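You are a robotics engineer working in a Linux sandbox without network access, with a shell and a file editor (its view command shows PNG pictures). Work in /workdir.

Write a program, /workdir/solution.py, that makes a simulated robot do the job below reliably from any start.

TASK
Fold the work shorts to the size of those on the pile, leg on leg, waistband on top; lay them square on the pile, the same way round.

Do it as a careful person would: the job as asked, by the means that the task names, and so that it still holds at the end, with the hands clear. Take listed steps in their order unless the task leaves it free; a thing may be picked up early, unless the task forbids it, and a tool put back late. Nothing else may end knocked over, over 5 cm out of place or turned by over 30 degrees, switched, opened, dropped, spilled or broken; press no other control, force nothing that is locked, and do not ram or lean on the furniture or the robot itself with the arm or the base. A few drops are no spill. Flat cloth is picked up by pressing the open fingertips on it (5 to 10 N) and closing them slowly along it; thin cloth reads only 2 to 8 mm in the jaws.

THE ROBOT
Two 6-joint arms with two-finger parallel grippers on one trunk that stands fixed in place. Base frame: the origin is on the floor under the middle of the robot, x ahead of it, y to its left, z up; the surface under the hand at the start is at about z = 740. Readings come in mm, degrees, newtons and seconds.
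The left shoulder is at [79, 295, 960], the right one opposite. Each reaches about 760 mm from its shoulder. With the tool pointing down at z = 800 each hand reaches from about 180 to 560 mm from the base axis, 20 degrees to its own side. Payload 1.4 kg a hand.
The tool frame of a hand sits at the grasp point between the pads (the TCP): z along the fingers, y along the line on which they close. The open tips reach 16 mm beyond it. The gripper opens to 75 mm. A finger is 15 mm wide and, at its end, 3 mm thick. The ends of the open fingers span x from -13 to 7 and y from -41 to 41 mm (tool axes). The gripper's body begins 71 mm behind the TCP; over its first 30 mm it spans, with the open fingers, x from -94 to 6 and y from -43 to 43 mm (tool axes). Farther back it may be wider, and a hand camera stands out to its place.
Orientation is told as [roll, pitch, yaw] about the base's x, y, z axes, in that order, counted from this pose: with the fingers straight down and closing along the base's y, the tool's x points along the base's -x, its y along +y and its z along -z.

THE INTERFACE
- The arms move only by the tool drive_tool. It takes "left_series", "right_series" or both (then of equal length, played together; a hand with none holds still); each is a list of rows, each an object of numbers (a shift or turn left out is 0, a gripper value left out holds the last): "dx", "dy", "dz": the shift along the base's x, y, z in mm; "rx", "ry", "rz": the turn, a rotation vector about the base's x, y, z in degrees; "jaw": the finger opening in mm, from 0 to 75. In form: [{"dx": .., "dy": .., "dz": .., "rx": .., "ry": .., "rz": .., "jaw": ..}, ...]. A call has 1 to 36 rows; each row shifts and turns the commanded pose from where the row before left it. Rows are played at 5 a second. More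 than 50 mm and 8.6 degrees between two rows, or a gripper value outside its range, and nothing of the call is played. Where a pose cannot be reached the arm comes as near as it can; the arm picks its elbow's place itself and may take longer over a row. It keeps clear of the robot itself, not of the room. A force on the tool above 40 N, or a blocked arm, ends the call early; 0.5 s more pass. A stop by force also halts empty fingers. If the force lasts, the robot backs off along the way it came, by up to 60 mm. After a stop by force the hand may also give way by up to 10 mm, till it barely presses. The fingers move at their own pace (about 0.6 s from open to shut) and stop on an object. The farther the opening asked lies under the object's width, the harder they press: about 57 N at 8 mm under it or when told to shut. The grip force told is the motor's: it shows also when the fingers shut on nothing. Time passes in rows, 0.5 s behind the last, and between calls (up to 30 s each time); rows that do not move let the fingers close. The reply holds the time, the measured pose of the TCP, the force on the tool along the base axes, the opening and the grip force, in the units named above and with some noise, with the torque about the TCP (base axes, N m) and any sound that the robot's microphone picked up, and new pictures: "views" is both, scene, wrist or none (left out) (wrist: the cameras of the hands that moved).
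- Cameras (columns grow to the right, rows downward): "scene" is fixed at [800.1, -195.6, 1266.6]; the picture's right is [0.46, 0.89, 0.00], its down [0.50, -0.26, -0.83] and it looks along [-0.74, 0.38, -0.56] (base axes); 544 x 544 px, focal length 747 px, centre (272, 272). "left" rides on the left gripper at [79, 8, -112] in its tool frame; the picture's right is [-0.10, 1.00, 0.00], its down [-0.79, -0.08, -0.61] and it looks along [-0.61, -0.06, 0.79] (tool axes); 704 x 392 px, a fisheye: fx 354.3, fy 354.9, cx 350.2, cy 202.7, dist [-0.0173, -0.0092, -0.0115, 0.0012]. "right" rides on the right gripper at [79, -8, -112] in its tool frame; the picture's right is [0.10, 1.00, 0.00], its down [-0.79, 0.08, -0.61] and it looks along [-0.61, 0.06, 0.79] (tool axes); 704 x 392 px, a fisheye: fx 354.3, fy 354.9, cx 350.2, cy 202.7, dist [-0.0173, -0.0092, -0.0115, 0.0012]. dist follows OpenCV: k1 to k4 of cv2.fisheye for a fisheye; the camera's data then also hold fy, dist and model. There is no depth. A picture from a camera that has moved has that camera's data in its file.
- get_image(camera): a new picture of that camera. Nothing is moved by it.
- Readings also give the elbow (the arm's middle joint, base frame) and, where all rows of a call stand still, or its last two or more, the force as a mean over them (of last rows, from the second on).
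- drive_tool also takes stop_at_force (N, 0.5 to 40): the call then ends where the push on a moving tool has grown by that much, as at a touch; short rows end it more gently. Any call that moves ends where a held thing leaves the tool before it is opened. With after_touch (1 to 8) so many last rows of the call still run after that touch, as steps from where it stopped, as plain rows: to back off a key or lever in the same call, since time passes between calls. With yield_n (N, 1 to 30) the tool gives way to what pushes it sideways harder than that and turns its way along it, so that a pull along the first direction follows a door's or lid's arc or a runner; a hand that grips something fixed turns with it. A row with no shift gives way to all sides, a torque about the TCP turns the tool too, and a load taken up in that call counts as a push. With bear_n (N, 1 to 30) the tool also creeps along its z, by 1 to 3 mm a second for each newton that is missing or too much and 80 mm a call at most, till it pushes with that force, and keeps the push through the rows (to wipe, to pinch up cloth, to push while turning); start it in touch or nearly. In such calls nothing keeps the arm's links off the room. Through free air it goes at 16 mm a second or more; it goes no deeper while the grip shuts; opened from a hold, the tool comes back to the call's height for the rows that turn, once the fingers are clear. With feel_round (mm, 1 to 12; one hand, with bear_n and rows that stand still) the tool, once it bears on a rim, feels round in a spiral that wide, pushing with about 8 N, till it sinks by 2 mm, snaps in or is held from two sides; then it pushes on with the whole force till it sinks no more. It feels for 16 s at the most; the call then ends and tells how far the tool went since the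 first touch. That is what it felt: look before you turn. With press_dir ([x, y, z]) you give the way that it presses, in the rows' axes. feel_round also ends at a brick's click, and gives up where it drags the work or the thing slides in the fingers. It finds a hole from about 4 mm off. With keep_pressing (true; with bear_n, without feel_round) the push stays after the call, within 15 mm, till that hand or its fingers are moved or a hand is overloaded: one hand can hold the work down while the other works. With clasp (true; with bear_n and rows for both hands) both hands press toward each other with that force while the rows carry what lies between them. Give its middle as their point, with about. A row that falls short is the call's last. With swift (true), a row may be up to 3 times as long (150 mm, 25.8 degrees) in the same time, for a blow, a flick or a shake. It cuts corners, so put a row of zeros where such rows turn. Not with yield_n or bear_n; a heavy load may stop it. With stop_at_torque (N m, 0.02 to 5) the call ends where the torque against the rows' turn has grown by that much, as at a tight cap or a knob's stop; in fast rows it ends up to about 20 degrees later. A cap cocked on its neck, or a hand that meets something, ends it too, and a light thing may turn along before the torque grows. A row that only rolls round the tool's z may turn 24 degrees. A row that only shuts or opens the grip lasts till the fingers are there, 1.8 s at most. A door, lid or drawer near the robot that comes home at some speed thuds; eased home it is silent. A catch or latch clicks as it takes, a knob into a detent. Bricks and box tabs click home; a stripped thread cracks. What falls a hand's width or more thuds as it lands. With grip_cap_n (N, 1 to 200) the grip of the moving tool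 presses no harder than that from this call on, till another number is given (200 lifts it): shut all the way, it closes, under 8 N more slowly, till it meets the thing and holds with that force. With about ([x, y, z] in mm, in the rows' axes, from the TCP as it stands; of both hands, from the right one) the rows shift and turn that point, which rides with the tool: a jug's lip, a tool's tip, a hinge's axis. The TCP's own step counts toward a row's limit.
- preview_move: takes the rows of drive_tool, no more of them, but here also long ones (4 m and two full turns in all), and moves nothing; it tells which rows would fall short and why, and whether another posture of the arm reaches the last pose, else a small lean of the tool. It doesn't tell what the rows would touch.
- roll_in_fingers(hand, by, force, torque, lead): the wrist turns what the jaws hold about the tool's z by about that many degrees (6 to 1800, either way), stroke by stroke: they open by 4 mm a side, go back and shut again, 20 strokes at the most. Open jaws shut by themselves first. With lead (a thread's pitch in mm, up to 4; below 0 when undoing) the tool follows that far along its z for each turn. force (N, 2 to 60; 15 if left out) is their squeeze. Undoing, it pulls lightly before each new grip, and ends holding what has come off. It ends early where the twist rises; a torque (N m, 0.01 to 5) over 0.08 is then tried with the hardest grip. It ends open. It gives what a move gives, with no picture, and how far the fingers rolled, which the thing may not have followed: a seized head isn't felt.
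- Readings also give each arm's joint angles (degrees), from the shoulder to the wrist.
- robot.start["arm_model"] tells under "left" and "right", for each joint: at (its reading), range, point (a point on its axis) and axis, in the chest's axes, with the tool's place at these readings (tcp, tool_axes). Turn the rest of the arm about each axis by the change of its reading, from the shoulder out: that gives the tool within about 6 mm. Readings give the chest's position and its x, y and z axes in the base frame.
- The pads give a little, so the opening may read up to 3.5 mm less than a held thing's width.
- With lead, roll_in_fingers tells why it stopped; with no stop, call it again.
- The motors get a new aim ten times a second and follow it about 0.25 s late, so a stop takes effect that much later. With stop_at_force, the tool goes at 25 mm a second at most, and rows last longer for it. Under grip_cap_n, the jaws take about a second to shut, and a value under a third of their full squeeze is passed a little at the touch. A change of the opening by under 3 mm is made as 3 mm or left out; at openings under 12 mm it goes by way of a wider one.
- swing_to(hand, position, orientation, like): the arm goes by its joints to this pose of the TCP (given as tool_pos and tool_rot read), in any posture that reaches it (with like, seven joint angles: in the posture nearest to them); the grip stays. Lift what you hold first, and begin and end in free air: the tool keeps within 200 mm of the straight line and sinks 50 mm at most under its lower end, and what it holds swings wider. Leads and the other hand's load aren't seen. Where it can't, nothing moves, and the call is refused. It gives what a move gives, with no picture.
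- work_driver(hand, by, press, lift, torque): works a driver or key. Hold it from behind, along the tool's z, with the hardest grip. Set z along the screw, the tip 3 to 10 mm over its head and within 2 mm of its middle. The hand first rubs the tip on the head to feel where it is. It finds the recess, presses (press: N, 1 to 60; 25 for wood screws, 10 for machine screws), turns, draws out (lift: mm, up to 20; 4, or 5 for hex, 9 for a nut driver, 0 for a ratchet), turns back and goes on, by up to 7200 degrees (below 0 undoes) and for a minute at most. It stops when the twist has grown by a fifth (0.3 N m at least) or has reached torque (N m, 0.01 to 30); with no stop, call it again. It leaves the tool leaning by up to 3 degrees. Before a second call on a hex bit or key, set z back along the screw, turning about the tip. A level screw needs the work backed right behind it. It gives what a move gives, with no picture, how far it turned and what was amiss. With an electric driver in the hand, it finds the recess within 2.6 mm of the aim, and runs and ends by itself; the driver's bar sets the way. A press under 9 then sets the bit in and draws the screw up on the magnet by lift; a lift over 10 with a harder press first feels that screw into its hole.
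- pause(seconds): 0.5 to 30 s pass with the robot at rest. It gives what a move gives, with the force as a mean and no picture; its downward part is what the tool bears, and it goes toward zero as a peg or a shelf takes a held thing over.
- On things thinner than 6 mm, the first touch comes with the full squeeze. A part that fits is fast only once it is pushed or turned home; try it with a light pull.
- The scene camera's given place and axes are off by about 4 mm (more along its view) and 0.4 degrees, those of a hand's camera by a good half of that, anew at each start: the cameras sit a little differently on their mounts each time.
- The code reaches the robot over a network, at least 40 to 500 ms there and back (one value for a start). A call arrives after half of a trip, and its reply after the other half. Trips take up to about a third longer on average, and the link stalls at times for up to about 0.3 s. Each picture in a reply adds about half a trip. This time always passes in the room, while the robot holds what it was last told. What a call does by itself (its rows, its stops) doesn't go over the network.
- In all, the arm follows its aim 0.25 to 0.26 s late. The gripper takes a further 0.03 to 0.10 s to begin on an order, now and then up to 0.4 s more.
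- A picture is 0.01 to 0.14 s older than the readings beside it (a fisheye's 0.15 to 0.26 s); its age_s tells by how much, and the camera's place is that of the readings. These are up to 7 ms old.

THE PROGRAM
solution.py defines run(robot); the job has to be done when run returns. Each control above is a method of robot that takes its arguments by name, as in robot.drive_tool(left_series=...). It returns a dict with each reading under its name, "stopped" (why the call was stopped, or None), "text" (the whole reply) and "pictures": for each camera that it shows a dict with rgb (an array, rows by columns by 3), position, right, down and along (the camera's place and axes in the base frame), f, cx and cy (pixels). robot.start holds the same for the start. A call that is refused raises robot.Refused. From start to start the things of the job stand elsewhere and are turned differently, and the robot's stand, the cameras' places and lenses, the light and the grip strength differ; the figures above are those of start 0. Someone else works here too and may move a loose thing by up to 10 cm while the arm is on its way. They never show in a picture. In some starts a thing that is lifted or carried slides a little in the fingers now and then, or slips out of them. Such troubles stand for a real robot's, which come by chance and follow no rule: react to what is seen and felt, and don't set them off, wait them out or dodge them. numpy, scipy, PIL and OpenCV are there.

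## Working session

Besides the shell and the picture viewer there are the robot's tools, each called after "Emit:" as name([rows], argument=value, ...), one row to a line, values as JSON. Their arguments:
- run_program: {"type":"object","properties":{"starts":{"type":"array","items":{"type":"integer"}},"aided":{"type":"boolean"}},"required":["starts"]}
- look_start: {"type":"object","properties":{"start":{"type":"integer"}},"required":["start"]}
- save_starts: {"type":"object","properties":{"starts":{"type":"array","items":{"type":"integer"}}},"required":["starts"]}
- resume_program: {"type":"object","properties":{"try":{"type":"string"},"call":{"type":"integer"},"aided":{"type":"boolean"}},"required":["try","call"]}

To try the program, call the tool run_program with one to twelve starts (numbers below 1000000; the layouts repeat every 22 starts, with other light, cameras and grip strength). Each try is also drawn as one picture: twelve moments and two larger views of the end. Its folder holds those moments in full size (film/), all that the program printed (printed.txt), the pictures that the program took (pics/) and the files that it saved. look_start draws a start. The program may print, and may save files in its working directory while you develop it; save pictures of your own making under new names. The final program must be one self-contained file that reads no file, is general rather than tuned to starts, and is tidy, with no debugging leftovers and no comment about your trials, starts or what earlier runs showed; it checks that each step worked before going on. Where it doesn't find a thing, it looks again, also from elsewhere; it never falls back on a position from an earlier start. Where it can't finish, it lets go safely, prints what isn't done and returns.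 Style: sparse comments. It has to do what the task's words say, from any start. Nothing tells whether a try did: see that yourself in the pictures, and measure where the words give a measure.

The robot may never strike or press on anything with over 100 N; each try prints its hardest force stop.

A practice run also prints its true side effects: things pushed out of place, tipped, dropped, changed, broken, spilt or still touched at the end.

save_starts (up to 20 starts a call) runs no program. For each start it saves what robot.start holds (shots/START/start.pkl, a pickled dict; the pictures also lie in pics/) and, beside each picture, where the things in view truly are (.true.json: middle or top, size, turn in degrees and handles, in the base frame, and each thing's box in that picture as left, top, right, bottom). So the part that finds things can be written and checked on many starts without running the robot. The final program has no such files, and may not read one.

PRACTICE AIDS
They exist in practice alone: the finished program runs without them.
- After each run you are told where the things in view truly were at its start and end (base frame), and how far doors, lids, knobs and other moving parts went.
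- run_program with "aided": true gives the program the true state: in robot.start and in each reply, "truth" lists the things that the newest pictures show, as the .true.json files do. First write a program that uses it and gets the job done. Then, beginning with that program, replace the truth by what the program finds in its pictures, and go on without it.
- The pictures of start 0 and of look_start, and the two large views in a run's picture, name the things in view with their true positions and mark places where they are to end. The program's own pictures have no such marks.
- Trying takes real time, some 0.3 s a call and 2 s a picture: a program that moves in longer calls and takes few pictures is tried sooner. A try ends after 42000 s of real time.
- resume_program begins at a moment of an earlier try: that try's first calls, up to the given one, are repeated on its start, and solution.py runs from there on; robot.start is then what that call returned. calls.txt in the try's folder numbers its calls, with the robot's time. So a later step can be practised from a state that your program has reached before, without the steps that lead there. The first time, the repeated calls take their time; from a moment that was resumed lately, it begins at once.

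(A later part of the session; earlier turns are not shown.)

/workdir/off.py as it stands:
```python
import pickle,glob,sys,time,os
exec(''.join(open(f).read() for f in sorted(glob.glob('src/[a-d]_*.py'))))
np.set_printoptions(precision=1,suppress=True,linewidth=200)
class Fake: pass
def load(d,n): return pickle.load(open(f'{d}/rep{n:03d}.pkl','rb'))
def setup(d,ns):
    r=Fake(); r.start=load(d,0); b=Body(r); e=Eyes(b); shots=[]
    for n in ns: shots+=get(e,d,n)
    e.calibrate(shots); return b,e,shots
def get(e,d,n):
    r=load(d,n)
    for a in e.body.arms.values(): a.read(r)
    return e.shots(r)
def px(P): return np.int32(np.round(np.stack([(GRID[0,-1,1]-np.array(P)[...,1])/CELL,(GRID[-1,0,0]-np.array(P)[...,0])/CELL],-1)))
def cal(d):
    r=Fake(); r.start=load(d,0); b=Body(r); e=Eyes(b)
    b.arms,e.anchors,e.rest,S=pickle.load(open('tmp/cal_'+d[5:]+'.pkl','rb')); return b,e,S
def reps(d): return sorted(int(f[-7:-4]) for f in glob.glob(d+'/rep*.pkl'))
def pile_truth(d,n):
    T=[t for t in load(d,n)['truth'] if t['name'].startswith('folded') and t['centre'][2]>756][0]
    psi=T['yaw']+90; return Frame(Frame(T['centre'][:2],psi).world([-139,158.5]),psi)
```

```bash
cd /workdir && cat src/e_*.py; cat src/dev.py exp.py mk.sh rep.sh
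```

```text
def across(body, line, span, rise, roll=35):
    """Poses of both hands on the cross fold, the left one at the line's origin."""
    return body.pair_like((line.at(0, 0, rise), line.yaw - 90, 46, roll), (line.at(0, -span, rise), line.yaw - 90, 0, roll),
                          width=35, costs=(1.5, 1.5, 0.3))


class Landing:
    """How the shorts, hanging by their cross fold, come to lie on the pile.

    They are laid partly on the pile along a line that the left arm can follow, swung square
    about the left hand, and drawn home by the right hand alone, which they follow like a cart.
    """

    RUN, LOW, REACH = 280.0, 27.0, 762.0
    DRAWBAR, DIAGONAL, LAG = 227.0, 49.0, 2.0

    def __init__(self, body, pile, home, span, lengths):
        self.body, self.frame, self.home, self.span = body, pile.frame, np.array(home), span
        self.top = pile.height + 11 - TABLE
        for _, *choice in sorted(self.choices(), key=lambda choice: choice[0])[:20]:
            try:
                self.plan(*choice, *lengths)
                return
            except Trouble:
                continue
        raise Trouble("the pile is out of reach")

    def choices(self):
        """Ways within the arms' length: cost, end of the laying line, its turn after the swing, and the way home."""
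        left, right = (self.body.arms[hand].base for hand in HANDS)
        for draw in range(60, 271, 15):
            for aside in range(-20, draw // 2, 5):
                start = self.home + spin(self.DIAGONAL) @ [draw, aside]
                for slew in range(0, 60, 2):
                    # The cloth trails the hands, so they swing a little past square.
                    past = -min(slew / 6, 5)
                    line = Frame(self.frame.world(start + spin(past) @ [0, self.span]), self.frame.yaw + slew)
                    ends = line.world([[0, 0], [self.RUN, 0], [self.RUN, -self.span]])
                    spare = self.REACH - np.linalg.norm(ends - [left, left, right], axis=1)
                    if spare.min() > 0:
                        strain = max(slew - 30, 0) + 0.3 * max(17 - spare[0], 0) + max(270 - line.origin[0], 0)
                        detour, way = min((self.way_home(start, bend) for bend in np.arange(-0.3, 0.8, 0.1)), key=lambda x: x[0])
                        yield slew + draw / 8 + strain + detour, line, self.frame.yaw + past, way
                        break

    def way_home(self, start, bend):
        """A bent way for the right hand, and its cost, which grows if the shorts would end askew."""
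        corner = start + (self.home - start) * [0.5 - bend, 0.5 + bend]
        way = np.vstack([np.linspace(start, corner, 11)[1:], np.linspace(corner, self.home, 11)[1:]])
        axle = start + spin(self.DIAGONAL + self.LAG) @ [self.DRAWBAR, 0]
        for point in way:
            axle = point + (axle - point) * self.DRAWBAR / np.linalg.norm(axle - point)
        return 12 * abs(heading(axle - self.home) - self.DIAGONAL) + 50 * bend ** 2, way[4::5]

    def plan(self, line, swung, way, waist, legs):
        low = self.top + self.LOW
        profile = [(self.RUN, waist - 2), (self.RUN, waist - 42), (250, waist - 72), (210, legs - 44), (165, legs - 66),
                   (120, legs - 94), (70, 80), (30, 45), (0, self.LOW)]
        self.laying = [across(self.body, Frame(line.world([run, 0]), line.yaw), self.span, self.top + rise)
                       for run, rise in profile]
        self.squaring = [across(self.body, Frame(line.origin, yaw), self.span, low) for yaw in np.linspace(line.yaw, swung, 5)[1:]]
        self.drawing = [self.drawn_to(self.frame.at(*point, low)) for point in way]
        self.info = line.origin, wrap(line.yaw - self.frame.yaw), self.frame.local(self.squaring[-1]["right"][0]) - self.home, way[1] - self.home

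    def drawn_to(self, place):
        return {"right": self.body.arms["right"].pose_like(place, self.frame.yaw - 90, 0, 35, width=35, costs=(1, 1, 0.5))}


class Job:
    SURVEY = [((520, 200, 935), -20, 20), ((300, 450, 960), -5, -8), ((310, 230, 960), -95, 0)]
    HEM_GRIP, WAIST_GRIP, HOVER = 62.0, 33.0, 45.0
    SKEW, OFF, HEM_OFF = 10.0, -5.0, 2.0
    HOME = np.array([27.0, -16.0])

    def __init__(self, robot):
        self.body = Body(robot)
        self.arms, self.eyes = self.body.arms, Eyes(self.body)
        self.left_to_do = "the shorts are neither folded nor on the pile"

    def run(self):
        self.survey()
        self.persist(self.fold_lengthwise, self.find_open)
        self.find_halved()
        self.left_to_do = "the shorts lie leg on leg but are not folded across or on the pile"
        self.persist(self.fold_across, self.find_halved)
        self.inspect()

    def persist(self, step, find):
        for attempt in range(3):
            try:
                return step(attempt)
            except Again as reason:
                print(f"Once more: {reason}.")
                find()
        step(3)

    # Looking

    def pictures(self):
        return [self.eyes.locate(shot) for shot in self.eyes.shots()]

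    def look(self, *stations):
        shots = []
        for station in stations:
            poses = {hand: self.arms[hand].pose_like(*view, width=OPEN) for hand, view in station.items()}
            self.body.swing(poses, jaw=14, views="both", rest=1)
            shots += self.pictures()
        return shots

    def look_over(self, centre, attempt):
        x, y = np.clip(centre, [400, -120], [500, 150]) + np.multiply(attempt, [-15, 0])
        side, z = 200 + 35 * attempt, 975 + 20 * attempt
        return self.look({"left": ((x + 45, y + side, z), -28, 0), "right": ((x + 45, y - side, z), 28, 0)},
                         {"left": ((x - 110, y + side, z), -88, -8), "right": ((x - 110, y - side - 30, z), 88, -8)})

    def look_at_pile(self, attempt=0):
        x, y = max(self.pile_centre[0], 300) + 20 * attempt, self.pile_centre[1]
        places = [(x, max(y + side, self.arms["right"].wall + 200), 990 + 20 * attempt) for side in (120, -50)]
        shots = self.look(*({"right": (place, -90, -25)} for place in places))
        return [shot for shot in shots if shot.arm is self.arms["right"]]

    def survey(self):
        shots = self.eyes.shots()
        for (x, y, z), yaw, lean in self.SURVEY:
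            self.body.swing({"left": ((x, y, z), aim(yaw, lean)), "right": ((x, -y, z), aim(-yaw, lean))},
                            views="both" if y > 400 else "wrist", rest=1)
            shots += self.eyes.shots()
        self.eyes.calibrate(shots)
        self.arms["right"].wall = table_end(shots)
        pieces = patches(*cloth_map(shots))
        if len(pieces) < 2:
            shots = self.look_over((450, 120), 1) + self.look_over((450, -120), 2)
            pieces = patches(*cloth_map(shots))
        if len(pieces) < 2:
            raise Trouble("the shorts and their pile are not both to be seen")
        self.centre, self.pile_centre = (cells.mean(axis=0) for cells, _ in pieces[:2])
        self.shorts = None
        self.find_open(shots)

    def find_open(self, shots=()):
        for attempt in range(3):
            pieces = patches(*cloth_map(shots or self.look_over(self.centre, attempt)))
            shots = ()
            if not pieces:
                continue
            cells, self.rim = pieces[0]
            self.centre, self.lie = cells.mean(axis=0), Shorts(cells, self.rim)
            if self.lie.flat:
                self.shorts = self.shorts or self.lie
                return
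        raise Trouble("the shorts are not seen to lie open and flat")

    def find_halved(self):
        shorts = self.shorts
        seam = np.arange(shorts.crotch, shorts.length)
        outline = np.vstack([shorts.rim[shorts.rim[:, 1] < 0], np.c_[seam, 0 * seam]])
        for attempt in range(3):
            centre = self.half.world(outline.mean(axis=0))
            pieces = patches(*cloth_map(self.look_over(centre, attempt)))
            if not pieces:
                continue
            cells, self.rim = min(pieces, key=lambda piece: np.linalg.norm(piece[0].mean(axis=0) - centre))
            guess = Frame(self.half.origin + cells.mean(axis=0) - centre, self.half.yaw)
            self.half, self.share = fit_outline(outline, self.rim, guess)
            if self.share > 0.7:
                u, v = self.half.local(self.rim).T
                self.ends = np.percentile(u[np.abs(v + 110) < 50], [20, 80])
                return
        raise Trouble("the legs do not lie on each other")

    def find_pile(self):
        for attempt in range(3):
            self.pile = Pile(self.shorts, self.look_at_pile(attempt), self.pile_centre)
            self.pile_centre = self.pile.centre
            if self.pile.found:
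                return
        raise Trouble("the pile's edges are not to be made out")

    def pile_moved(self):
        """Takes up the pile's new place if the last pictures show it elsewhere."""
        shots = [shot for shot in self.pictures() if shot.arm is self.arms["right"]]
        seen = Pile(self.shorts, shots, self.pile_centre, self.pile)
        corners = [[0, 0], [self.pile.length, -self.pile.width]]
        if not seen.found or np.abs(seen.frame.world(corners) - self.pile.frame.world(corners)).max() < 16:
            return False
        self.pile, self.pile_centre = seen, seen.centre
        return True

    # Gripping

    def grip_pose(self, hand, place, yaw, lean=0.0, width=OPEN):
        return self.arms[hand].pose_like(place, yaw, lean, width=width, costs=(4, 1, 0), rise=self.HOVER)

    def approach(self, poses, others=None):
        """Hovers over the grips and makes sure that the cloth still lies where it was seen."""
        high = {hand: self.arms[hand].pose_like(place + [0, 50 if hand == "left" else -50, 130], *angles_of(axes) * [1, 0.7, 1],
                                                width=OPEN) for hand, (place, axes) in poses.items()}
        self.body.swing({**high, **(others or {})}, jaw=OPEN)
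        self.body.swing(raised(poses, self.HOVER), views="both", rest=1)
        blue, seen = cloth_map(self.pictures())
        away = cKDTree(self.rim).query(border(blue > 0, seen & (blue <= 0)))[0]
        self.away = away[away < 110]
        if len(self.away) > 150 and np.percentile(self.away, 45) > 12:
            self.body.swing(high)
            raise Again("the shorts have been moved")

    def pinch(self, poses, width, force):
        """Presses the open fingertips on the cloth, closes them along it and lifts it a little."""
        body = self.body
        body.move(raised(poses, 18), step=15, jaw=width)
        body.settle(poses)
        body.move(poses, step=6, push=-2 * UP)
        for _ in range(3):
            body.press(poses, force)
            if body.jaws(poses, np.r_[np.linspace(width, 0, 5)[1:], 0], tries=1):
                break
            width = min(self.arms[hand].width for hand in poses)
        grips = {hand: (self.arms[hand].pose()[0], axes) for hand, (_, axes) in poses.items()}
        body.move(raised(grips, 30), step=10, push=1.5 * UP)
        return grips

    def make_sure(self, grips, hands, least, most=OPEN):
        """Spreads the cloth out again unless the opening of these hands fits the layers that they are to hold."""
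        if all(self.arms[hand].holds(least) and self.arms[hand].width < most for hand in hands):
            return
        for hand, pose in grips.items():
            self.body.move({hand: pose}, step=8, push=-2 * UP)
            if self.arms[hand].holds():
                self.body.press([hand], 7)
            self.body.jaws([hand], [20, 40, 60])
            self.body.move(raised({hand: pose}, self.HOVER), step=15, push=0 * UP)
            self.body.swing({hand: self.arms[hand].pose_like(pose[0] + [0, 90 if hand == "left" else -90, 140], *angles_of(pose[1]))})
        raise Again("the fingers missed some of the cloth")

    def carry(self, *stages, **options):
        self.body.move(*stages, **options)
        for hand in stages[-1]:
            if not self.arms[hand].holds():
                raise Trouble(f"the cloth slipped from the {hand} hand")

    def drop_ridge(self, grips):
        self.body.move(raised(grips, 14), step=15, push=0 * UP)
        self.body.jaws(grips, [20, 40])
        self.body.move(raised(grips, 70))

    # Leg on leg

    def bring_near(self, attempt):
        """Draws the shorts toward the left arm till it reaches their waistband."""
        frame = self.lie.frame
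        waist = frame.world([self.shorts.length - self.WAIST_GRIP, 0]) - self.arms["left"].base
        if np.linalg.norm(waist) < 672:
            return False
        way = spin(90 + np.clip(0.4 * (frame.origin[0] - 190), -20, 40))[:, 0]
        far = min(range(0, 300, 5), key=lambda length: max(np.linalg.norm(waist + length * way), 640))
        along, across = way @ spin(frame.yaw)
        u = np.clip(0.45 * self.shorts.length + 250 * along / across, 50, self.shorts.length - 50)
        poses = {"left": self.grip_pose("left", frame.at(u, self.lie.half_width(u) - 42, 2), frame.yaw, width=45)}
        self.approach(poses)
        grips = self.pinch(poses, 45, 8 + 2 * attempt)
        self.make_sure(grips, grips, 1)
        grips = {"left": self.arms["left"].pose_like(grips["left"][0] + np.r_[far * way, 0], *angles_of(poses["left"][1]), rise=70)}
        self.body.move(raised(grips, 25), step=15)
        self.drop_ridge(grips)
        self.centre = self.centre + far * way
        self.find_open()
        return True

    def left_aside(self):
        return {"left": self.arms["left"].pose_like((520, max(self.centre[1], 0) + 280, 920), -20, 30)}

    def close_legs(self, attempt):
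        """A pinch at the crotch draws the legs together, so that one grip spans both inseams."""
        frame = self.lie.frame
        if self.lie.between_legs(self.HEM_GRIP)[1] < 32:
            return False
        poses = {"right": self.grip_pose("right", frame.at(self.shorts.crotch + 12, 0, 2), frame.yaw)}
        self.approach(poses, self.left_aside())
        self.drop_ridge(self.pinch(poses, OPEN, 8 + 2 * attempt))
        self.find_open()
        return True

    def grip_centre_seam(self, attempt):
        frame, force = self.lie.frame, 8 + 2 * attempt
        middle = self.lie.between_legs(self.HEM_GRIP)[0]
        hem = {"right": self.grip_pose("right", frame.at(self.HEM_GRIP, middle + self.HEM_OFF, 2), frame.yaw)}
        waist = {"left": self.grip_pose("left", frame.at(self.shorts.length - self.WAIST_GRIP, self.OFF, 2), frame.yaw, 30)}
        self.approach(hem, self.left_aside())
        grips = self.pinch(hem, 72, force)
        self.make_sure(grips, hem, 2.6, 6 + 3 * attempt)

        # The right wrist leans away to let the left arm pass.
        place, (yaw, lean, _) = grips["right"][0] + 22 * UP, angles_of(hem["right"][1])
        passing = [self.arms["left"].joints_for(*raised(waist, rise)["left"]) for rise in (0, self.HOVER)]
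        for roll in range(0, 41, 8):
            aside = self.arms["right"].pose_like(place, yaw, lean, roll)
            if min(self.body.gap({"left": q, "right": self.arms["right"].joints_for(*aside)}, 40) for q in passing) > 60:
                break
        self.body.move({"right": aside})
        self.body.swing(raised(waist, self.HOVER))
        grips = {**self.pinch(waist, OPEN, force), **grips}
        self.make_sure(grips, waist, 4 if attempt < 2 else 1)
        return grips, roll

    def fold_lengthwise(self, attempt):
        """Hangs the shorts by their centre seam and lays them down sideways, one leg on the other."""
        for prepare in (self.bring_near, self.close_legs):
            if prepare(attempt):
                prepare(attempt)
        grips, aside = self.grip_centre_seam(attempt)
        span = np.linalg.norm(grips["left"][0] - grips["right"][0]) - 3
        leans = {hand: angles_of(axes)[1] for hand, (_, axes) in grips.items()}
        hem = self.shorts.half_width(0) - 70
        waist = self.shorts.half_width(self.shorts.length) - 32

        def held(x, y, yaw, hem_rise, waist_rise, rolls=(0, 0)):
            line = Frame([x, y], yaw)
            far = line.at(np.sqrt(span ** 2 - (hem_rise - waist_rise) ** 2), 0, waist_rise)
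            return self.body.pair_like((far, yaw - 9, min(leans["left"], 44), rolls[0]),
                                       (line.at(0, 0, hem_rise), yaw, leans["right"], rolls[1]), costs=(1, 1.5, 0.7))

        def laid(share, hem_rise, waist_rise, roll=0):
            return held(*first + share * (last - first), hem_rise, waist_rise, (roll, roll))

        first, last = np.array([340.0, -270.0, 33.0]), np.array([245.0, 110.0, 26.0])
        x, y, _ = grips["right"][0]
        self.body.move(held(x + 10, y - 30, self.lie.frame.yaw + 6, 130, 110, (0, aside)),
                       held(x + 40, y - 90, 15, hem + 45, waist + 60, (0, aside)), laid(0, hem + 45, waist + 55), rest=2)
        hanging = all(arm.holds() for arm in self.arms.values())
        self.body.move(laid(0.03, hem + 35, waist + 45), laid(0.2, hem + 4, waist + 17), step=20)
        self.body.move(laid(0.42, hem - 32, waist - 10), laid(0.62, hem - 80, waist - 37), step=20)
        self.body.move(laid(0.78, hem - 145, waist - 78, -10), laid(0.91, 52, 44, -20), laid(1, 20, 20, -25), step=20, push=0 * UP)
        self.body.jaws(HANDS, [25, 50])
        self.body.move(laid(1.07, 28, 28, -20), laid(1.1, 100, 100, -10), step=20)
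        self.half = Frame(Frame(last[:2], last[2]).world([-self.HEM_GRIP, 60]), last[2] - 5)
        if not hanging:
            print("The shorts slipped from a hand while they hung.")

    # Across, and onto the pile

    def fold_across(self, attempt):
        """Hangs the halved shorts by their cross fold and lays them on the pile, legs first."""
        self.find_pile()
        half, body = self.half, self.body
        waist = self.pile.length - 12
        legs = self.shorts.length - waist
        fold, inset = self.ends.mean() + (legs - waist) / 2, 30 + 5 * attempt
        outer = inset + 5 - self.shorts.half_width(legs)
        poses = {"left": self.grip_pose("left", half.at(fold, -inset, 4), half.yaw - 90, 46),
                 "right": self.grip_pose("right", half.at(fold - self.SKEW, outer, 4), half.yaw - 90)}
        self.approach(poses)
        grips = self.pinch(poses, OPEN, 9 + 2 * attempt)
        self.make_sure(grips, HANDS, 4)

        place = grips["left"][0][:2]
        span = np.linalg.norm(place - grips["right"][0][:2]) - 1
        self.carry(across(body, Frame(place, half.yaw), span, 150, 5),
                   across(body, Frame(place + [20, -20], half.yaw), span, waist + 30, 20),
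                   across(body, Frame(place + [130, -170], half.yaw), span, waist + 30, 20), step=20, views="wrist", rest=1)
        self.pile_moved()
        home = self.HOME + [0, half.local(grips["right"][0])[1]]
        landing = self.plan = Landing(body, self.pile, home, span, (waist, legs))
        self.carry(landing.laying[0], rest=2)
        self.left_to_do = "the folded shorts do not lie square on the pile"
        body.move(*landing.laying[1:-3], step=20)
        body.move(*landing.laying[-3:], step=20, push=0.4 * UP)
        body.move(*landing.squaring, step=12)
        self.release("left", landing.squaring[-1], [-12, 45, 18], [0, 90, 110])
        self.draw_home(landing)
        self.release("right", landing.drawing[-1], [-35, 0, 22], [-35, 20, 110])

    def draw_home(self, landing):
        arm = self.arms["right"]
        for stage in landing.drawing:
            goal = stage["right"][0]
            pull = goal - arm.aimed()[0]
            self.carry(stage, step=12, push=pull / np.linalg.norm(pull) + 0.4 * UP)
        for _ in range(2):
            short = (goal - arm.pose()[0]) * [1, 1, 0]
            if np.linalg.norm(short) > 4:
                self.carry(landing.drawn_to(arm.aimed()[0] + 0.8 * np.clip(short, -15, 15)))

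    def release(self, hand, poses, *shifts):
        """Opens a hand and draws it off the fold by shifts along the pile's axes."""
        place, axes = poses[hand]
        self.body.jaws([hand], [20, 35])
        places = place + np.array(shifts) @ turn([0, 0, self.pile.frame.yaw]).T
        self.body.move(*({hand: self.arms[hand].pose_like(spot, *angles_of(axes), width=35, costs=(1, 1, 0.5))} for spot in places),
                       step=20, push=0 * UP)

    def inspect(self):
        self.body.swing({"left": self.arms["left"].pose_like((400, 150, 960), -30, 10)})
        shots = self.look_at_pile()
        self.body.swing({"right": self.arms["right"].pose_like((330, -200, 990), 0, 0)})
        overhang = self.out = self.pile.overhang(shots)
        self.shots = shots
        if overhang is None:
            raise Trouble("the pile is not to be seen")
        if overhang.max() > 25:
            raise Trouble(f"they reach {overhang.max():.0f} mm beyond its edge")


def run(robot):
    job = Job(robot)
    try:
        job.run()
        print("The shorts are folded and lie on the pile.")
    except (Trouble, robot.Refused) as trouble:
        print(f"Not done: {job.left_to_do} ({trouble}).")
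        job.body.let_go()
import time, pickle, os, re, builtins
np.set_printoptions(precision=1,suppress=True,linewidth=200)
def print(*a,**k):
    with open('out.txt','a') as f: builtins.print(*a,file=f)
def which(): return int(re.search(r'start(\d+)',os.getcwd())[1])
DEV=dict(n=0,t0=time.time(),log=[],truth=None,pile=None,call=0)
def dev_keep(r,body=None):
    if r.get('pictures'):
        pickle.dump(dict(body.reply if body else {},**r),open(f"rep{DEV['call']:03d}.pkl",'wb'))
    for t in r.get('truth') or []:
        if t.get('name')=='work shorts': DEV['truth']=t; print('   T',np.int32(t['own_corners']).tolist(),'neck',np.int32(t['neck']),'top',t['top_z'],'open',t['lies_open'])
        elif t['centre'][2]>756: DEV['pile']=t
_drive=Body.drive; _init=Body.__init__
def dev_init(s,robot):
    _init(s,robot); dev_keep(robot.start)
def dev_drive(s,series,**o):
    st={h:(s.arms[h].goal.copy(),s.arms[h].command.copy(),s.arms[h].push.copy()) for h in HANDS}
    ok=_drive(s,series,**o); r=s.reply; DEV['call']+=1
    print(f"#{DEV['call']} t {r['t']} real {time.time()-DEV['t0']:.0f} rows {len(next(iter(series.values())))} gap {s.gap({h:a.q for h,a in s.arms.items()},max(a.width for a in s.arms.values())):.0f}",(r['stopped'] or '')[:150])
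    for h in series:
        a=s.arms[h]; p,R=a.pose(); g,G,_=a.true_chain(st[h][0])
        print(f"    {h[0]} {p} err{p-g}{turn_vector(R@G.T)} F{r[h+'_contact_force']} w{r[h+'_width']} g{r[h+'_finger_force']}")
    for l in r['text'].split('\n'):
        if 'reach' in l or 'sound' in l or 'heard' in l: print('    !!',l[:220])
    DEV['log'].append(dict({k:v for k,v in r.items() if k!='pictures'},st=st,series=series,o=o)); pickle.dump(DEV['log'],open('log.pkl','wb'))
    dev_keep(r)
    return ok
Body.drive=dev_drive; Body.__init__=dev_init
def final_look(j,poses):
    S=[]
    for g in poses:
        j.body.swing({h:j.arms[h].pose_like(*v,width=75) for h,v in g.items()},jaw={h:14 for h in g},views='both',rest=1); S+=j.look()
    return S
def mosaic(shots,name,height=TABLE+6):
    G=np.dstack(np.meshgrid(np.arange(850,100,-1.),np.arange(500,-850,-1.),indexing='ij'))
    acc=np.zeros(G.shape[:2]+(3,)); tot=np.zeros(G.shape[:2])
    for s in shots:
        clear=cv2.morphologyEx((s.cloth|s.wood).astype(np.uint8),cv2.MORPH_CLOSE,np.ones((11,11)))
        clear=cv2.erode(cv2.morphologyEx(clear,cv2.MORPH_OPEN,np.ones((9,9))),np.ones((5,5)))
        rise=s.place[2]-height; far=((G-s.place[:2])**2).sum(2)+rise**2
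        w=s.from_above(clear,G,height)*(rise**2/far)**14
        acc+=w[...,None]*s.from_above(s.rgb,G,height); tot+=w
    im=(acc/np.maximum(tot,1e-300)[...,None]).astype(np.uint8)[...,::-1].copy()
    for x in range(200,850,100):
        for y in range(-800,500,100): cv2.circle(im,(500-y,850-x),2,(0,255,255) if y else (0,0,255),-1)
    cv2.imwrite(name,im)
def resumed(robot,d,call):
    d='/workdir/runs/'+d; now=robot.start
    def load(n): return pickle.load(open(f'{d}/rep{n:03d}.pkl','rb'))
    class R:
        start=load(0)
        def __getattr__(s,n): return getattr(robot,n)
    j=Job(R()); shots=[]
    for n in range(4):
        r=load(n)
        for a in j.arms.values(): a.read(r)
        shots+=j.eyes.shots(r)
    j.eyes.calibrate(shots); j.first=shots
    L=pickle.load(open(d+'/log.pkl','rb'))[call-1]
    for h,a in j.arms.items():
        a.read(now); a.goal,a.command,a.push=L['st'][h]
    j.body.reply=now; dev_keep({'truth':L.get('truth')}); DEV['call']=call
    return j
def rel():
    T=DEV['pile']; psi=T['yaw']+90; Q=Frame(Frame(T['centre'][:2],psi).world([-139,158]),psi)
    print('REL',Q.local(np.array(DEV['truth']['own_corners']+[DEV['truth']['neck']])).round().astype(int).tolist(),DEV['truth']['top_z'],'C',Q.local(np.array(DEV['truth']['corners'])).round().astype(int).tolist(),T['centre'],T['yaw'])
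    return Q
VAR={}
def after(name,f):
    g=getattr(Job,name)
    def h(s,*a,**k):
        print('>>',name)
        try: r=g(s,*a,**k)
        except Trouble:
            if name in('inspect','find_halved'): f(s,None)
            raise
        f(s,r); return r
    setattr(Job,name,h)
def tr(F):
    T=DEV['truth']
    return (F.local(np.array(T['own_corners']+[T['neck']])).round().astype(int).tolist(),T['top_z']) if T else ''
def d_look(s,r): DEV['S']=r
def d_open(s,r):
    L=s.lie; print('OPEN',L.frame.origin,round(L.frame.yaw,1),'len',round(L.length),'crotch',round(L.crotch,1),'gap',np.array(L.between_legs(62)),'wall',s.arms['right'].wall,tr(L.frame))
    if DEV.get('S'): mosaic(DEV['S'],'open.png')
def d_half(s,r): print('HALF',s.half.origin,round(s.half.yaw,1),round(s.share,2),tr(s.half)); mosaic(DEV['S'],'half.png')
def d_pile(s,r):
    p=s.pile; print('PILE',p.centre,round(p.frame.yaw,1),'L',round(p.length),'h',round(p.height),round(p.share,2),round(p.cover,2),DEV['pile'] and (DEV['pile']['centre'],DEV['pile']['yaw']+90))
def d_end(s,r):
    mosaic(s.shots,'end.png',780); print('OUT',s.out,*(np.round(x) for x in s.plan.info),s.plan.home)
    if DEV['pile']: rel()
after('look_over',d_look); after('find_open',d_open); after('find_halved',d_half); after('find_pile',d_pile); after('inspect',d_end)
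after('approach',lambda s,r:print('AWAY',len(s.away),len(s.away) and np.percentile(s.away,[25,45,65])))
after('pinch',lambda s,r:print('GRIP',{h:(p.round().tolist(),angles_of(R).round().tolist(),s.arms[h].width) for h,(p,R) in r.items()}))
after('release',lambda s,r:DEV['pile'] and rel())
_run=run
def run(robot):
    for k,v in VAR.get(which(),{}).items(): setattr(Job if hasattr(Job,k) else Landing,k,v)
    try: _run(robot)
    except Exception:
        import traceback; print(traceback.format_exc()); raise

_pi=Pile.__init__
def pi(s,*a):
    _pi(s,*a)
    if len(a)>3: print('AGAIN',s.found,s.centre-a[3].centre,getattr(s,'share',0),getattr(s,'cover',0))
Pile.__init__=pi
cat src/[a-e]_*.py src/dev.py exp.py > solution.py; date
for d in runs/$1_*; do echo "== $d $(cat $d/printed.txt | tr '\n' ' ' | cut -c1-400)"; grep -hE "^($2)" $d/out.txt | cut -c1-200; grep -h '!!' $d/out.txt | head -2; grep -h REL $d/out.txt | tail -1 | sed 's/\] \[[0-9]*\.0.*//'; done
```

```bash
cd /workdir && sh rep.sh 028 'HALF|OUT|GRIP|Not|Once|OPEN' | cut -c1-220; cat t46.py t42.py t39.py
```

```text
== runs/028_start177 
OPEN [241.9 -67. ] -0.0 len 476 crotch 182.1 gap [ 0.5 55.1] wall -826.0 ([[-2, 314], [-2, -320], [478, -201], [477, 192], [478, -3]], 758.0)
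GRIP {'left': ([360.0, 196.0, 743.0], [-0.0, -0.0, 0.0], 5.3)}
OPEN [202.   47.9] 0.0 len 467 crotch 174.0 gap [ 0.3 71.8] wall -826.0 ([[10, 325], [12, -334], [468, -202], [467, 193], [468, -3]], 760.0)
GRIP {'right': ([397.0, 49.0, 743.0], [0.0, 3.0, 0.0], 5.3)}
OPEN [198.6  50. ] -0.5 len 467 crotch -0.6 gap [0. 0.] wall -826.0 ([[3, 288], [2, -292], [456, -194], [453, 190], [471, 0]], 779.0)
GRIP {'right': ([261.0, 54.0, 742.0], [-0.0, -6.0, 0.0], 6.0)}
Once more: the fingers missed some of the cloth.
OPEN [181.6  50. ] -0.2 len 485 crotch 16.4 gap [0. 0.] wall -826.0 ([[-16, 244], [-18, -247], [470, -198], [469, 191], [488, -2]], 783.0)
GRIP {'right': ([245.0, 53.0, 742.0], [-0.0, -9.0, -0.0], 6.7)}
GRIP {'left': ([624.0, 40.0, 747.0], [-0.0, 36.0, 0.0], 5.3)}
HALF [166.9 158.4] 19.6 1.0 ([[-3, -307], [2, -316], [478, -185], [471, -184], [463, 3]], 771.0)
GRIP {'left': ([382.0, 198.0, 749.0], [-70.0, 46.0, 0.0], 7.2), 'right': ([448.0, -10.0, 743.0], [-70.0, -0.0, 0.0], 8.4)}
OUT [-1.7  6.8  2.6  4.9] [ 445. -334.] 30.0 [107. 146.] [85. 29.] [  27.  -268.5]
REL [[215, -320], [188, -308], [280, -193], [283, -182], [277, 0]] 801.0 C [[30, -5], [4, -274], [215, -320], [277, 0]
== runs/028_start179 
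OPEN [185.6 -18.9] -0.2 len 478 crotch 184.4 gap [ 0.4 55.1] wall -778.0 ([[3, 316], [6, -318], [485, -197], [483, 196], [484, 1]], 758.0)
GRIP {'right': ([381.0, -19.0, 742.0], [-0.0, -0.0, 0.0], 7.4)}
OPEN [188. -21.] -0.0 len 472 crotch 2.0 gap [0. 0.] wall -778.0 ([[0, 281], [1, -283], [466, -196], [464, 193], [481, 1]], 771.0)
GRIP {'right': ([249.0, -19.0, 742.0], [-0.0, -9.0, 0.0], 3.6)}
GRIP {'left': ([634.0, -33.0, 750.0], [-0.0, 51.0, 0.0], 5.0)}
HALF [163.7 148.6] 21.4 1.0 ([[27, -318], [12, -319], [480, -185], [465, -187], [465, -9]], 773.0)
GRIP {'left': ([378.0, 199.0, 743.0], [-69.0, 46.0, 0.0], 5.8), 'right': ([444.0, -9.0, 745.0], [-69.0, -0.0, 0.0], 8.6)}
OUT [  9.4   0.1   6.6 -12.5] [ 423. -368.] 46.0 [53. 53.] [32. 21.] [  27.  -264.6]
REL [[199, -304], [177, -302], [273, -182], [273, -182], [269, -4]] 804.0 C [[6, -285], [199, -304], [271, 0], [18, -2]
== runs/028_start182 
OPEN [190.   79.9] 0.0 len 478 crotch 182.0 gap [ 0.3 54.1] wall -680.0 ([[0, 317], [0, -317], [480, -198], [479, 195], [480, 0]], 758.0)
GRIP {'right': ([383.0, 82.0, 741.0], [0.0, 6.0, 0.0], 4.6)}
OPEN [190.  80.] -0.0 len 474 crotch -0.0 gap [0. 0.] wall -680.0 ([[0, 284], [-1, -282], [462, -195], [461, 192], [478, 0]], 778.0)
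GRIP {'right': ([252.0, 81.0, 741.0], [-0.0, -6.0, 0.0], 3.6)}
GRIP {'left': ([636.0, 77.0, 746.0], [-0.0, 36.0, 0.0], 7.0)}
HALF [164.2 138.1] 21.5 1.0 ([[-5, -300], [11, -315], [482, -180], [471, -182], [470, -1]], 764.0)
GRIP {'left': ([378.0, 188.0, 747.0], [-68.0, 46.0, 0.0], 7.8), 'right': ([445.0, -23.0, 742.0], [-68.0, -0.0, 0.0], 6.2)}
OUT [4.3 4.6 0.7 3.3] [ 278. -248.] 0.0 [63. 65.] [38. 26.] [  27.  -269.1]
REL [[208, -317], [182, -317], [281, -187], [282, -183], [280, -4]] 799.0 C [[15, -288], [208, -317], [280, -4], [24, 0]
== runs/028_start185 
OPEN [239.1 -70.1] -0.2 len 481 crotch 184.9 gap [ 0.3 54. ] wall -834.0 ([[0, 317], [2, -317], [482, -196], [479, 197], [481, 2]], 758.0)
GRIP {'left': ([364.0, 194.0, 741.0], [-0.0, -0.0, 0.0], 2.5)}
OPEN [196.2  43.9] -0.7 len 479 crotch 175.7 gap [-0.9 57.6] wall -834.0 ([[1, 296], [19, -323], [475, -194], [473, 195], [479, -2]], 764.0)
GRIP {'right': ([392.0, 43.0, 741.0], [-1.0, -0.0, 0.0], 4.0)}
OPEN [193.3  51.1] -1.1 len 479 crotch 0.6 gap [0.1 5.1] wall -834.0 ([[1, 286], [10, -288], [463, -193], [468, 186], [480, -6]], 775.0)
GRIP {'right': ([255.0, 53.0, 743.0], [-1.0, -6.0, 0.0], 3.5)}
GRIP {'left': ([637.0, 36.0, 743.0], [-1.0, 39.0, 0.0], 8.8)}
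HALF [164.9 133.5] 21.6 1.0 ([[2, -312], [32, -309], [475, -182], [478, -184], [470, 4]], 782.0)
GRIP {'left': ([380.0, 182.0, 747.0], [-68.0, 46.0, 0.0], 8.0), 'right': ([451.0, -24.0, 742.0], [-68.0, -0.0, 0.0], 8.2)}
OUT [ 6.5  8.5  0.3 12. ] [ 462. -337.] 46.0 [ 95. 156.] [95.  0.] [  27.  -268.2]
REL [[189, -331], [174, -311], [275, -204], [282, -199], [286, -14]] 810.0 C [[-6, -270], [189, -331], [286, -14], [30, -12]
== runs/028_start186 
OPEN [182. -18.] -0.0 len 482 crotch 186.0 gap [ 0.  55.1] wall -784.0 ([[8, 315], [8, -319], [488, -200], [487, 193], [488, -2]], 758.0)
GRIP {'right': ([379.0, -13.0, 743.0], [-0.0, -0.0, 0.0], 6.4)}
OPEN [183.5 -17.1] -0.2 len 476 crotch 2.5 gap [0. 0.] wall -784.0 ([[5, 282], [6, -286], [469, -196], [468, 190], [484, -1]], 771.0)
GRIP {'right': ([246.0, -13.0, 744.0], [-0.0, -9.0, 0.0], 3.6)}
GRIP {'left': ([633.0, -30.0, 750.0], [-0.0, 48.0, 0.0], 8.6)}
HALF [158.5 151.9] 19.9 1.0 ([[34, -327], [11, -315], [485, -189], [469, -192], [473, -12]], 771.0)
GRIP {'left': ([386.0, 199.0, 746.0], [-70.0, 46.0, 0.0], 3.2), 'right': ([433.0, -17.0, 747.0], [-70.0, -0.0, 0.0], 6.8)}
Once more: the fingers missed some of the cloth.
HALF [162.1 156.4] 18.9 0.88 ([[22, -324], [12, -317], [459, -191], [452, -187], [446, -9]], 778.0)
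GRIP {'left': ([377.0, 192.0, 744.0], [-71.0, 46.0, 0.0], 4.0), 'right': ([415.0, -15.0, 746.0], [-71.0, -0.0, 0.0], 7.4)}
Once more: the fingers missed some of the cloth.
HALF [170.9 168.4] 15.4 0.73 ([[23, -323], [17, -318], [433, -191], [426, -188], [420, -8]], 789.0)
GRIP {'left': ([370.0, 178.0, 745.0], [-75.0, 46.0, 0.0], 8.4), 'right': ([409.0, -18.0, 743.0], [-75.0, -0.0, 0.0], 7.2)}
OUT [ 32.  -10.    3.7 -11.2] [ 433. -363.] 54.0 [65. 83.] [59.  8.] [  27.  -258.5]
Not done: the folded shorts do not lie square on the pile (they reach 32 mm beyond its edge).
REL [[150, -305], [144, -305], [257, -184], [259, -182], [253, -1]] 814.0 C [[-28, -279], [150, -305], [252, 0], [4, -12]
== runs/028_start187 
OPEN [188.1 -68. ] -0.0 len 479 crotch 185.9 gap [ 0.6 55.3] wall -828.0 ([[2, 315], [2, -319], [482, -200], [481, 193], [482, -2]], 758.0)
GRIP {'left': ([405.0, 171.0, 740.0], [-0.0, -0.0, 0.0], 4.2)}
OPEN [188.3  34. ] -1.7 len 466 crotch 169.9 gap [ 1.6 58.6] wall -828.0 ([[6, 316], [5, -324], [469, -197], [468, 198], [470, 2]], 761.0)
GRIP {'right': ([387.0, 26.0, 743.0], [-2.0, -0.0, 0.0], 3.6)}
OPEN [186.5  41.9] -2.1 len 467 crotch 7.7 gap [0. 0.] wall -828.0 ([[1, 288], [3, -289], [457, -195], [458, 188], [471, -3]], 777.0)
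GRIP {'right': ([249.0, 42.0, 744.0], [-2.0, -9.0, 0.0], 3.4)}
GRIP {'left': ([615.0, 15.0, 743.0], [-2.0, 39.0, 0.0], 6.7)}
HALF [144.2 128.7] 23.0 0.97 ([[0, -304], [13, -307], [484, -178], [470, -182], [455, -4]], 778.0)
GRIP {'left': ([331.0, 192.0, 740.0], [-67.0, 46.0, -0.0], 0.0), 'right': ([435.0, -19.0, 743.0], [-67.0, -0.0, 0.0], 6.1)}
Once more: the fingers missed some of the cloth.
HALF [141.6 116. ] 24.7 0.9 ([[6, -304], [29, -314], [465, -204], [456, -203], [461, -25]], 774.0)
GRIP {'left': ([349.0, 173.0, 743.0], [-65.0, 46.0, 0.0], 6.7), 'right': ([429.0, -19.0, 743.0], [-65.0, -0.0, 0.0], 6.3)}
OUT [13.4 13.8  1.8  1.1] [ 432. -346.] 28.0 [108. 125.] [65. 50.] [  27. -259.]
REL [[200, -311], [163, -309], [271, -223], [268, -222], [289, -47]] 823.0 C [[32, -16], [-2, -278], [193, -316], [290, -43]
== runs/028_start188 
OPEN [192.1  77. ] 0.6 len 480 crotch 183.9 gap [ 0.9 55.1] wall -684.0 ([[1, 320], [-5, -314], [476, -200], [479, 193], [478, -2]], 758.0)
GRIP {'right': ([386.0, 73.0, 738.0], [1.0, -0.0, 0.0], 6.5)}
OPEN [188.4  69. ] 1.1 len 477 crotch 5.6 gap [0. 0.] wall -684.0 ([[-3, 279], [-11, -270], [461, -195], [461, 193], [478, 1]], 771.0)
GRIP {'right': ([248.0, 68.0, 741.0], [1.0, -21.0, 0.0], 3.6)}
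GRIP {'left': ([633.0, 73.0, 743.0], [1.0, 33.0, 0.0], 8.3)}
HALF [160.5 151.6] 19.5 1.0 ([[9, -315], [-1, -304], [477, -184], [465, -187], [471, -6]], 770.0)
GRIP {'left': ([378.0, 193.0, 745.0], [-71.0, 46.0, 0.0], 7.4), 'right': ([432.0, -19.0, 738.0], [-71.0, -0.0, 0.0], 7.5)}
OUT [14.2  6.6  7.  -1.7] [ 324. -297.] 18.0 [43. 42.] [30. 13.] [  27.  -267.6]
REL [[164, -323], [157, -322], [278, -178], [277, -178], [278, -3]] 803.0 C [[-7, -284], [164, -323], [278, -1], [23, -2]
== runs/028_start191 
OPEN [189.1 -19.2] -0.6 len 481 crotch 185.0 gap [ 0.3 55.1] wall -788.0 ([[-2, 316], [4, -318], [483, -194], [478, 199], [481, 4]], 758.0)
GRIP {'right': ([387.0, -20.0, 743.0], [-1.0, -0.0, 0.0], 3.8)}
OPEN [191.4 -21.1] -0.2 len 474 crotch 2.6 gap [0. 0.] wall -788.0 ([[-4, 281], [-1, -283], [463, -193], [461, 192], [476, 3]], 777.0)
GRIP {'right': ([252.0, -16.0, 743.0], [-0.0, -6.0, 0.0], 4.1)}
GRIP {'left': ([640.0, -35.0, 747.0], [-0.0, 48.0, 0.0], 5.2)}
HALF [165.3 137.6] 23.1 0.99 ([[29, -298], [5, -317], [476, -193], [425, -143], [467, -22]], 773.0)
GRIP {'left': ([378.0, 194.0, 746.0], [-67.0, 46.0, 0.0], 6.1), 'right': ([455.0, -14.0, 742.0], [-67.0, -0.0, 0.0], 4.1)}
OUT [ 4.  40.3 67.2 -4.3] [ 285. -377.] 28.0 [43. 42.] [30. 13.] [  27.  -268.7]
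Not done: the folded shorts do not lie square on the pile (they reach 67 mm beyond its edge).
REL [[304, 29], [191, -316], [269, -222], [338, 22], [294, -29]] 805.0 C [[-7, -275], [191, -316], [342, 38], [212, 100]
== runs/028_start194 
OPEN [191.9 -70.9] -0.0 len 476 crotch 182.1 gap [ 0.4 55.1] wall -828.0 ([[-2, 318], [-2, -316], [478, -197], [477, 196], [478, 1]], 758.0)
GRIP {'left': ([398.0, 169.0, 740.0], [-0.0, -0.0, 0.0], 3.8)}
OPEN [189.6  23.2] -0.2 len 468 crotch 172.4 gap [ 0.8 54.6] wall -828.0 ([[3, 317], [1, -319], [467, -198], [471, 197], [469, 1]], 756.0)
GRIP {'right': ([383.0, 23.0, 743.0], [-0.0, -0.0, 0.0], 3.6)}
OPEN [186.8  31. ] -0.8 len 466 crotch 1.1 gap [0. 0.] wall -828.0 ([[-2, 287], [-1, -285], [455, -194], [458, 188], [470, -3]], 776.0)
GRIP {'right': ([250.0, 34.0, 744.0], [-1.0, -9.0, 0.0], 8.1)}
Once more: the fingers missed some of the cloth.
OPEN [155.5  32.2] -1.2 len 498 crotch 32.4 gap [0. 0.] wall -828.0 ([[-2, 247], [-5, -241], [487, -193], [485, 194], [503, 1]], 777.0)
GRIP {'right': ([220.0, 33.0, 744.0], [-1.0, -15.0, 0.0], 5.7)}
GRIP {'left': ([594.0, 18.0, 744.0], [-1.0, 30.0, 0.0], 4.8)}
HALF [179.4 173.6] 18.4 0.97 ([[1, -309], [6, -313], [468, -184], [431, -126], [462, -7]], 774.0)
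GRIP {'left': ([401.0, 217.0, 744.0], [-72.0, 46.0, 0.0], 3.6), 'right': ([457.0, 3.0, 745.0], [-72.0, -0.0, 0.0], 7.1)}
Once more: the fingers missed some of the cloth.
HALF [197.2 182. ] 14.7 0.71 ([[10, -312], [15, -314], [443, -180], [405, -119], [438, -6]], 775.0)
GRIP {'left': ([412.0, 203.0, 743.0], [-75.0, 46.0, 0.0], 6.9), 'right': ([449.0, -3.0, 744.0], [-75.0, -0.0, 0.0], 8.1)}
OUT [13.2  2.9  2.1  1.6] [ 371. -372.] 34.0 [79. 91.] [55. 27.] [  27.  -259.1]
REL [[177, -317], [169, -305], [264, -182], [266, -185], [275, -15]] 811.0 C [[-6, -281], [177, -317], [274, -8], [14, -11]
== runs/028_start195 
OPEN [188.3 -19.8] -0.2 len 480 crotch 185.7 gap [ 0.8 55.3] wall -784.0 ([[1, 317], [3, -317], [482, -197], [480, 196], [482, 1]], 758.0)
GRIP {'right': ([386.0, -19.0, 743.0], [-0.0, -0.0, 0.0], 7.7)}
OPEN [190. -22.] 0.0 len 474 crotch 2.0 gap [0. 0.] wall -784.0 ([[-1, 283], [-1, -284], [464, -194], [460, 192], [477, 2]], 772.0)
GRIP {'right': ([252.0, -21.0, 743.0], [0.0, -6.0, 0.0], 3.8)}
GRIP {'left': ([638.0, -32.0, 747.0], [0.0, 51.0, 0.0], 7.0)}
HALF [159.6 144.9] 20.6 1.0 ([[-2, -308], [10, -315], [483, -182], [472, -185], [471, -5]], 769.0)
GRIP {'left': ([374.0, 194.0, 744.0], [-69.0, 46.0, 0.0], 8.0), 'right': ([447.0, -15.0, 745.0], [-69.0, -0.0, 0.0], 8.3)}
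OUT [5.4 6.5 0.7 0.3] [ 350. -387.] 48.0 [43. 42.] [30. 13.] [  27.  -266.7]
REL [[204, -319], [176, -316], [277, -204], [269, -200], [280, -20]] 807.0 C [[-2, -275], [204, -319], [280, -20], [37, -5]
== runs/028_start196 
OPEN [190. -20.] -0.0 len 480 crotch 184.0 gap [-0.2 54.6] wall -784.0 ([[0, 317], [0, -317], [480, -198], [479, 195], [480, 0]], 758.0)
GRIP {'right': ([383.0, -19.0, 742.0], [-0.0, -0.0, 0.0], 7.3)}
OPEN [190. -22.] 0.0 len 476 crotch -0.0 gap [0. 0.] wall -784.0 ([[-1, 283], [-1, -282], [463, -194], [462, 193], [478, 2]], 772.0)
GRIP {'right': ([251.0, -20.0, 743.0], [0.0, -9.0, 0.0], 3.6)}
GRIP {'left': ([634.0, -29.0, 742.0], [0.0, 48.0, 0.0], 8.6)}
HALF [164.5 145.9] 19.7 1.0 ([[2, -313], [7, -320], [480, -184], [462, -188], [468, -7]], 770.0)
GRIP {'left': ([378.0, 187.0, 747.0], [-70.0, 46.0, 0.0], 5.9), 'right': ([441.0, -23.0, 743.0], [-70.0, -0.0, 0.0], 8.6)}
OUT [7.8 0.1 0.1 1.2] [ 404. -360.] 38.0 [79. 91.] [55. 27.] [  27.  -268.5]
REL [[206, -314], [177, -325], [273, -197], [259, -195], [267, -17]] 813.0 C [[7, -299], [206, -314], [268, -12], [26, -20]
== runs/028_start197 
OPEN [187.6 -20.1] 0.2 len 479 crotch 184.4 gap [-0.5 55.1] wall -780.0 ([[3, 317], [2, -317], [482, -199], [482, 194], [482, -1]], 758.0)
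GRIP {'right': ([383.0, -16.0, 743.0], [0.0, -0.0, 0.0], 4.8)}
OPEN [190. -19.] 0.0 len 470 crotch -2.0 gap [0. 0.] wall -780.0 ([[4, 288], [3, -287], [460, -194], [460, 188], [476, -1]], 779.0)
GRIP {'right': ([252.0, -14.0, 745.0], [0.0, -9.0, 0.0], 3.6)}
GRIP {'left': ([636.0, -30.0, 745.0], [0.0, 48.0, 0.0], 6.1)}
HALF [161.6 138.9] 21.8 0.99 ([[8, -313], [11, -322], [483, -186], [464, -186], [470, -8]], 763.0)
GRIP {'left': ([372.0, 188.0, 745.0], [-68.0, 46.0, 0.0], 6.6), 'right': ([441.0, -22.0, 745.0], [-68.0, -0.0, 0.0], 7.5)}
OUT [ 2.7  8.   1.5 -2.6] [ 335. -396.] 24.0 [53. 53.] [32. 21.] [  27.  -268.5]
REL [[202, -313], [174, -325], [279, -199], [266, -198], [285, -18]] 804.0 C [[36, -2], [8, -288], [202, -313], [286, -15]
exec(open('t42.py').read().split("if __name__=='__main__':\n for")[0])
for n,d in enumerate(sys.argv[1:]):
    if not os.path.exists(d+'/log.pkl'): continue
    L=pickle.load(open(d+'/log.pkl','rb')); out=[]
    for i,l in enumerate(L[:-1]):
        hs=[h for h in l['series'] if jawrows(l,h)[-1]==0]
        if hs: out.append(f"{l['t']-L[i-1]['t']:.1f}s"+('*' if l['stopped'] else '')+''.join(f" {h[0]}{l[h+'_width']}/{l[h+'_finger_force']:.0f}>{L[i+1][h+'_width']}/{L[i+1][h+'_finger_force']:.0f}" for h in hs))
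    print(d[14:],' | '.join(out))
src=open('t40.py').read().split("if __name__")[0]; exec(src)
def I(x): return str(np.int32(np.round(x)).tolist()).replace(' ','')
def pileQ(L):
    T=[t for l in L for t in (l.get('truth') or []) if t['name'].startswith('folded') and t['centre'][2]>756][-1]
    psi=T['yaw']+90; return Frame(Frame(T['centre'][:2],psi).world([-139,158]),psi)
if __name__=='__main__':
 for d in sys.argv[1:]:
    L=pickle.load(open(d+'/log.pkl','rb')); A=arms_of(d)
    ks=[i for i,l in enumerate(L) if jawrows(l,'left')==[20,35]]
    if not ks: continue
    k=ks[0]; e=[i for i,l in enumerate(L) if jawrows(l,'right')==[20,35]][0]
    g=[i for i,l in enumerate(L[:k]) if jawrows(l,'left')[-2:]==[0,0]][-1]
    Q=pileQ(L)
    def hands(l):
        for a in A.values(): a.read(l)
        return A['left'].pose()[0],A['right'].pose()[0]
    def show(l,F=None):
        p,q=hands(l); F=F or Frame(p[:2],heading(p-q)-90); t=cloth(l); c=np.array(t['own_corners'])
        return f"n{I(F.local(t['neck']))}w{I(F.local(c[2:].mean(0)))}h{I(F.local(c[:2].mean(0)))}"
    p,q=hands(L[g]); out=[f"grip s{np.linalg.norm(p-q):.0f} "+show(L[g-1])]
    for i in (k-2,k-1):
        p,q=hands(L[i]); out.append(f"L{I(np.r_[Q.local(p),p[2]])}R{I(np.r_[Q.local(q),q[2]])} {wrap(heading(p-q)-90-Q.yaw):.0f}d "+show(L[i]))
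    p,q=hands(L[e-1]); out.append(f"R{I(Q.local(q))} "+show(L[e+1],Q))
    print(d[5:8],d[14:],int(d[14:])%22,' | '.join(out))
exec(open('off.py').read())
for d in sys.argv[1:]:
    L=pickle.load(open(d+'/log.pkl','rb'))
    ks=[i for i,l in enumerate(L) if len(l['series'])==2 and [r.get('jaw') for r in l['series']['left']]==[25,50]]
    if not ks: continue
    r=Fake(); r.start=load(d,0); b=Body(r); out=[]
    for l in L[ks[0]-int(os.environ.get('K',4)):ks[0]]:
        for a in b.arms.values(): a.read(l)
        p,q=b.arms['left'].reading[0],b.arms['right'].reading[0]; F=Frame(p[:2],heading(p-q))
        t=[t for t in l['truth'] if t['name']=='work shorts'][0]; c=np.array(t['own_corners'])
        out.append(f"{int(p[2])} "+' '.join(str(np.int32(np.r_[F.local(x),x[2]-740])).replace('  ',' ') for x in c[2:]))
    print(d[5:],l['left_width'],' | '.join(out))
```

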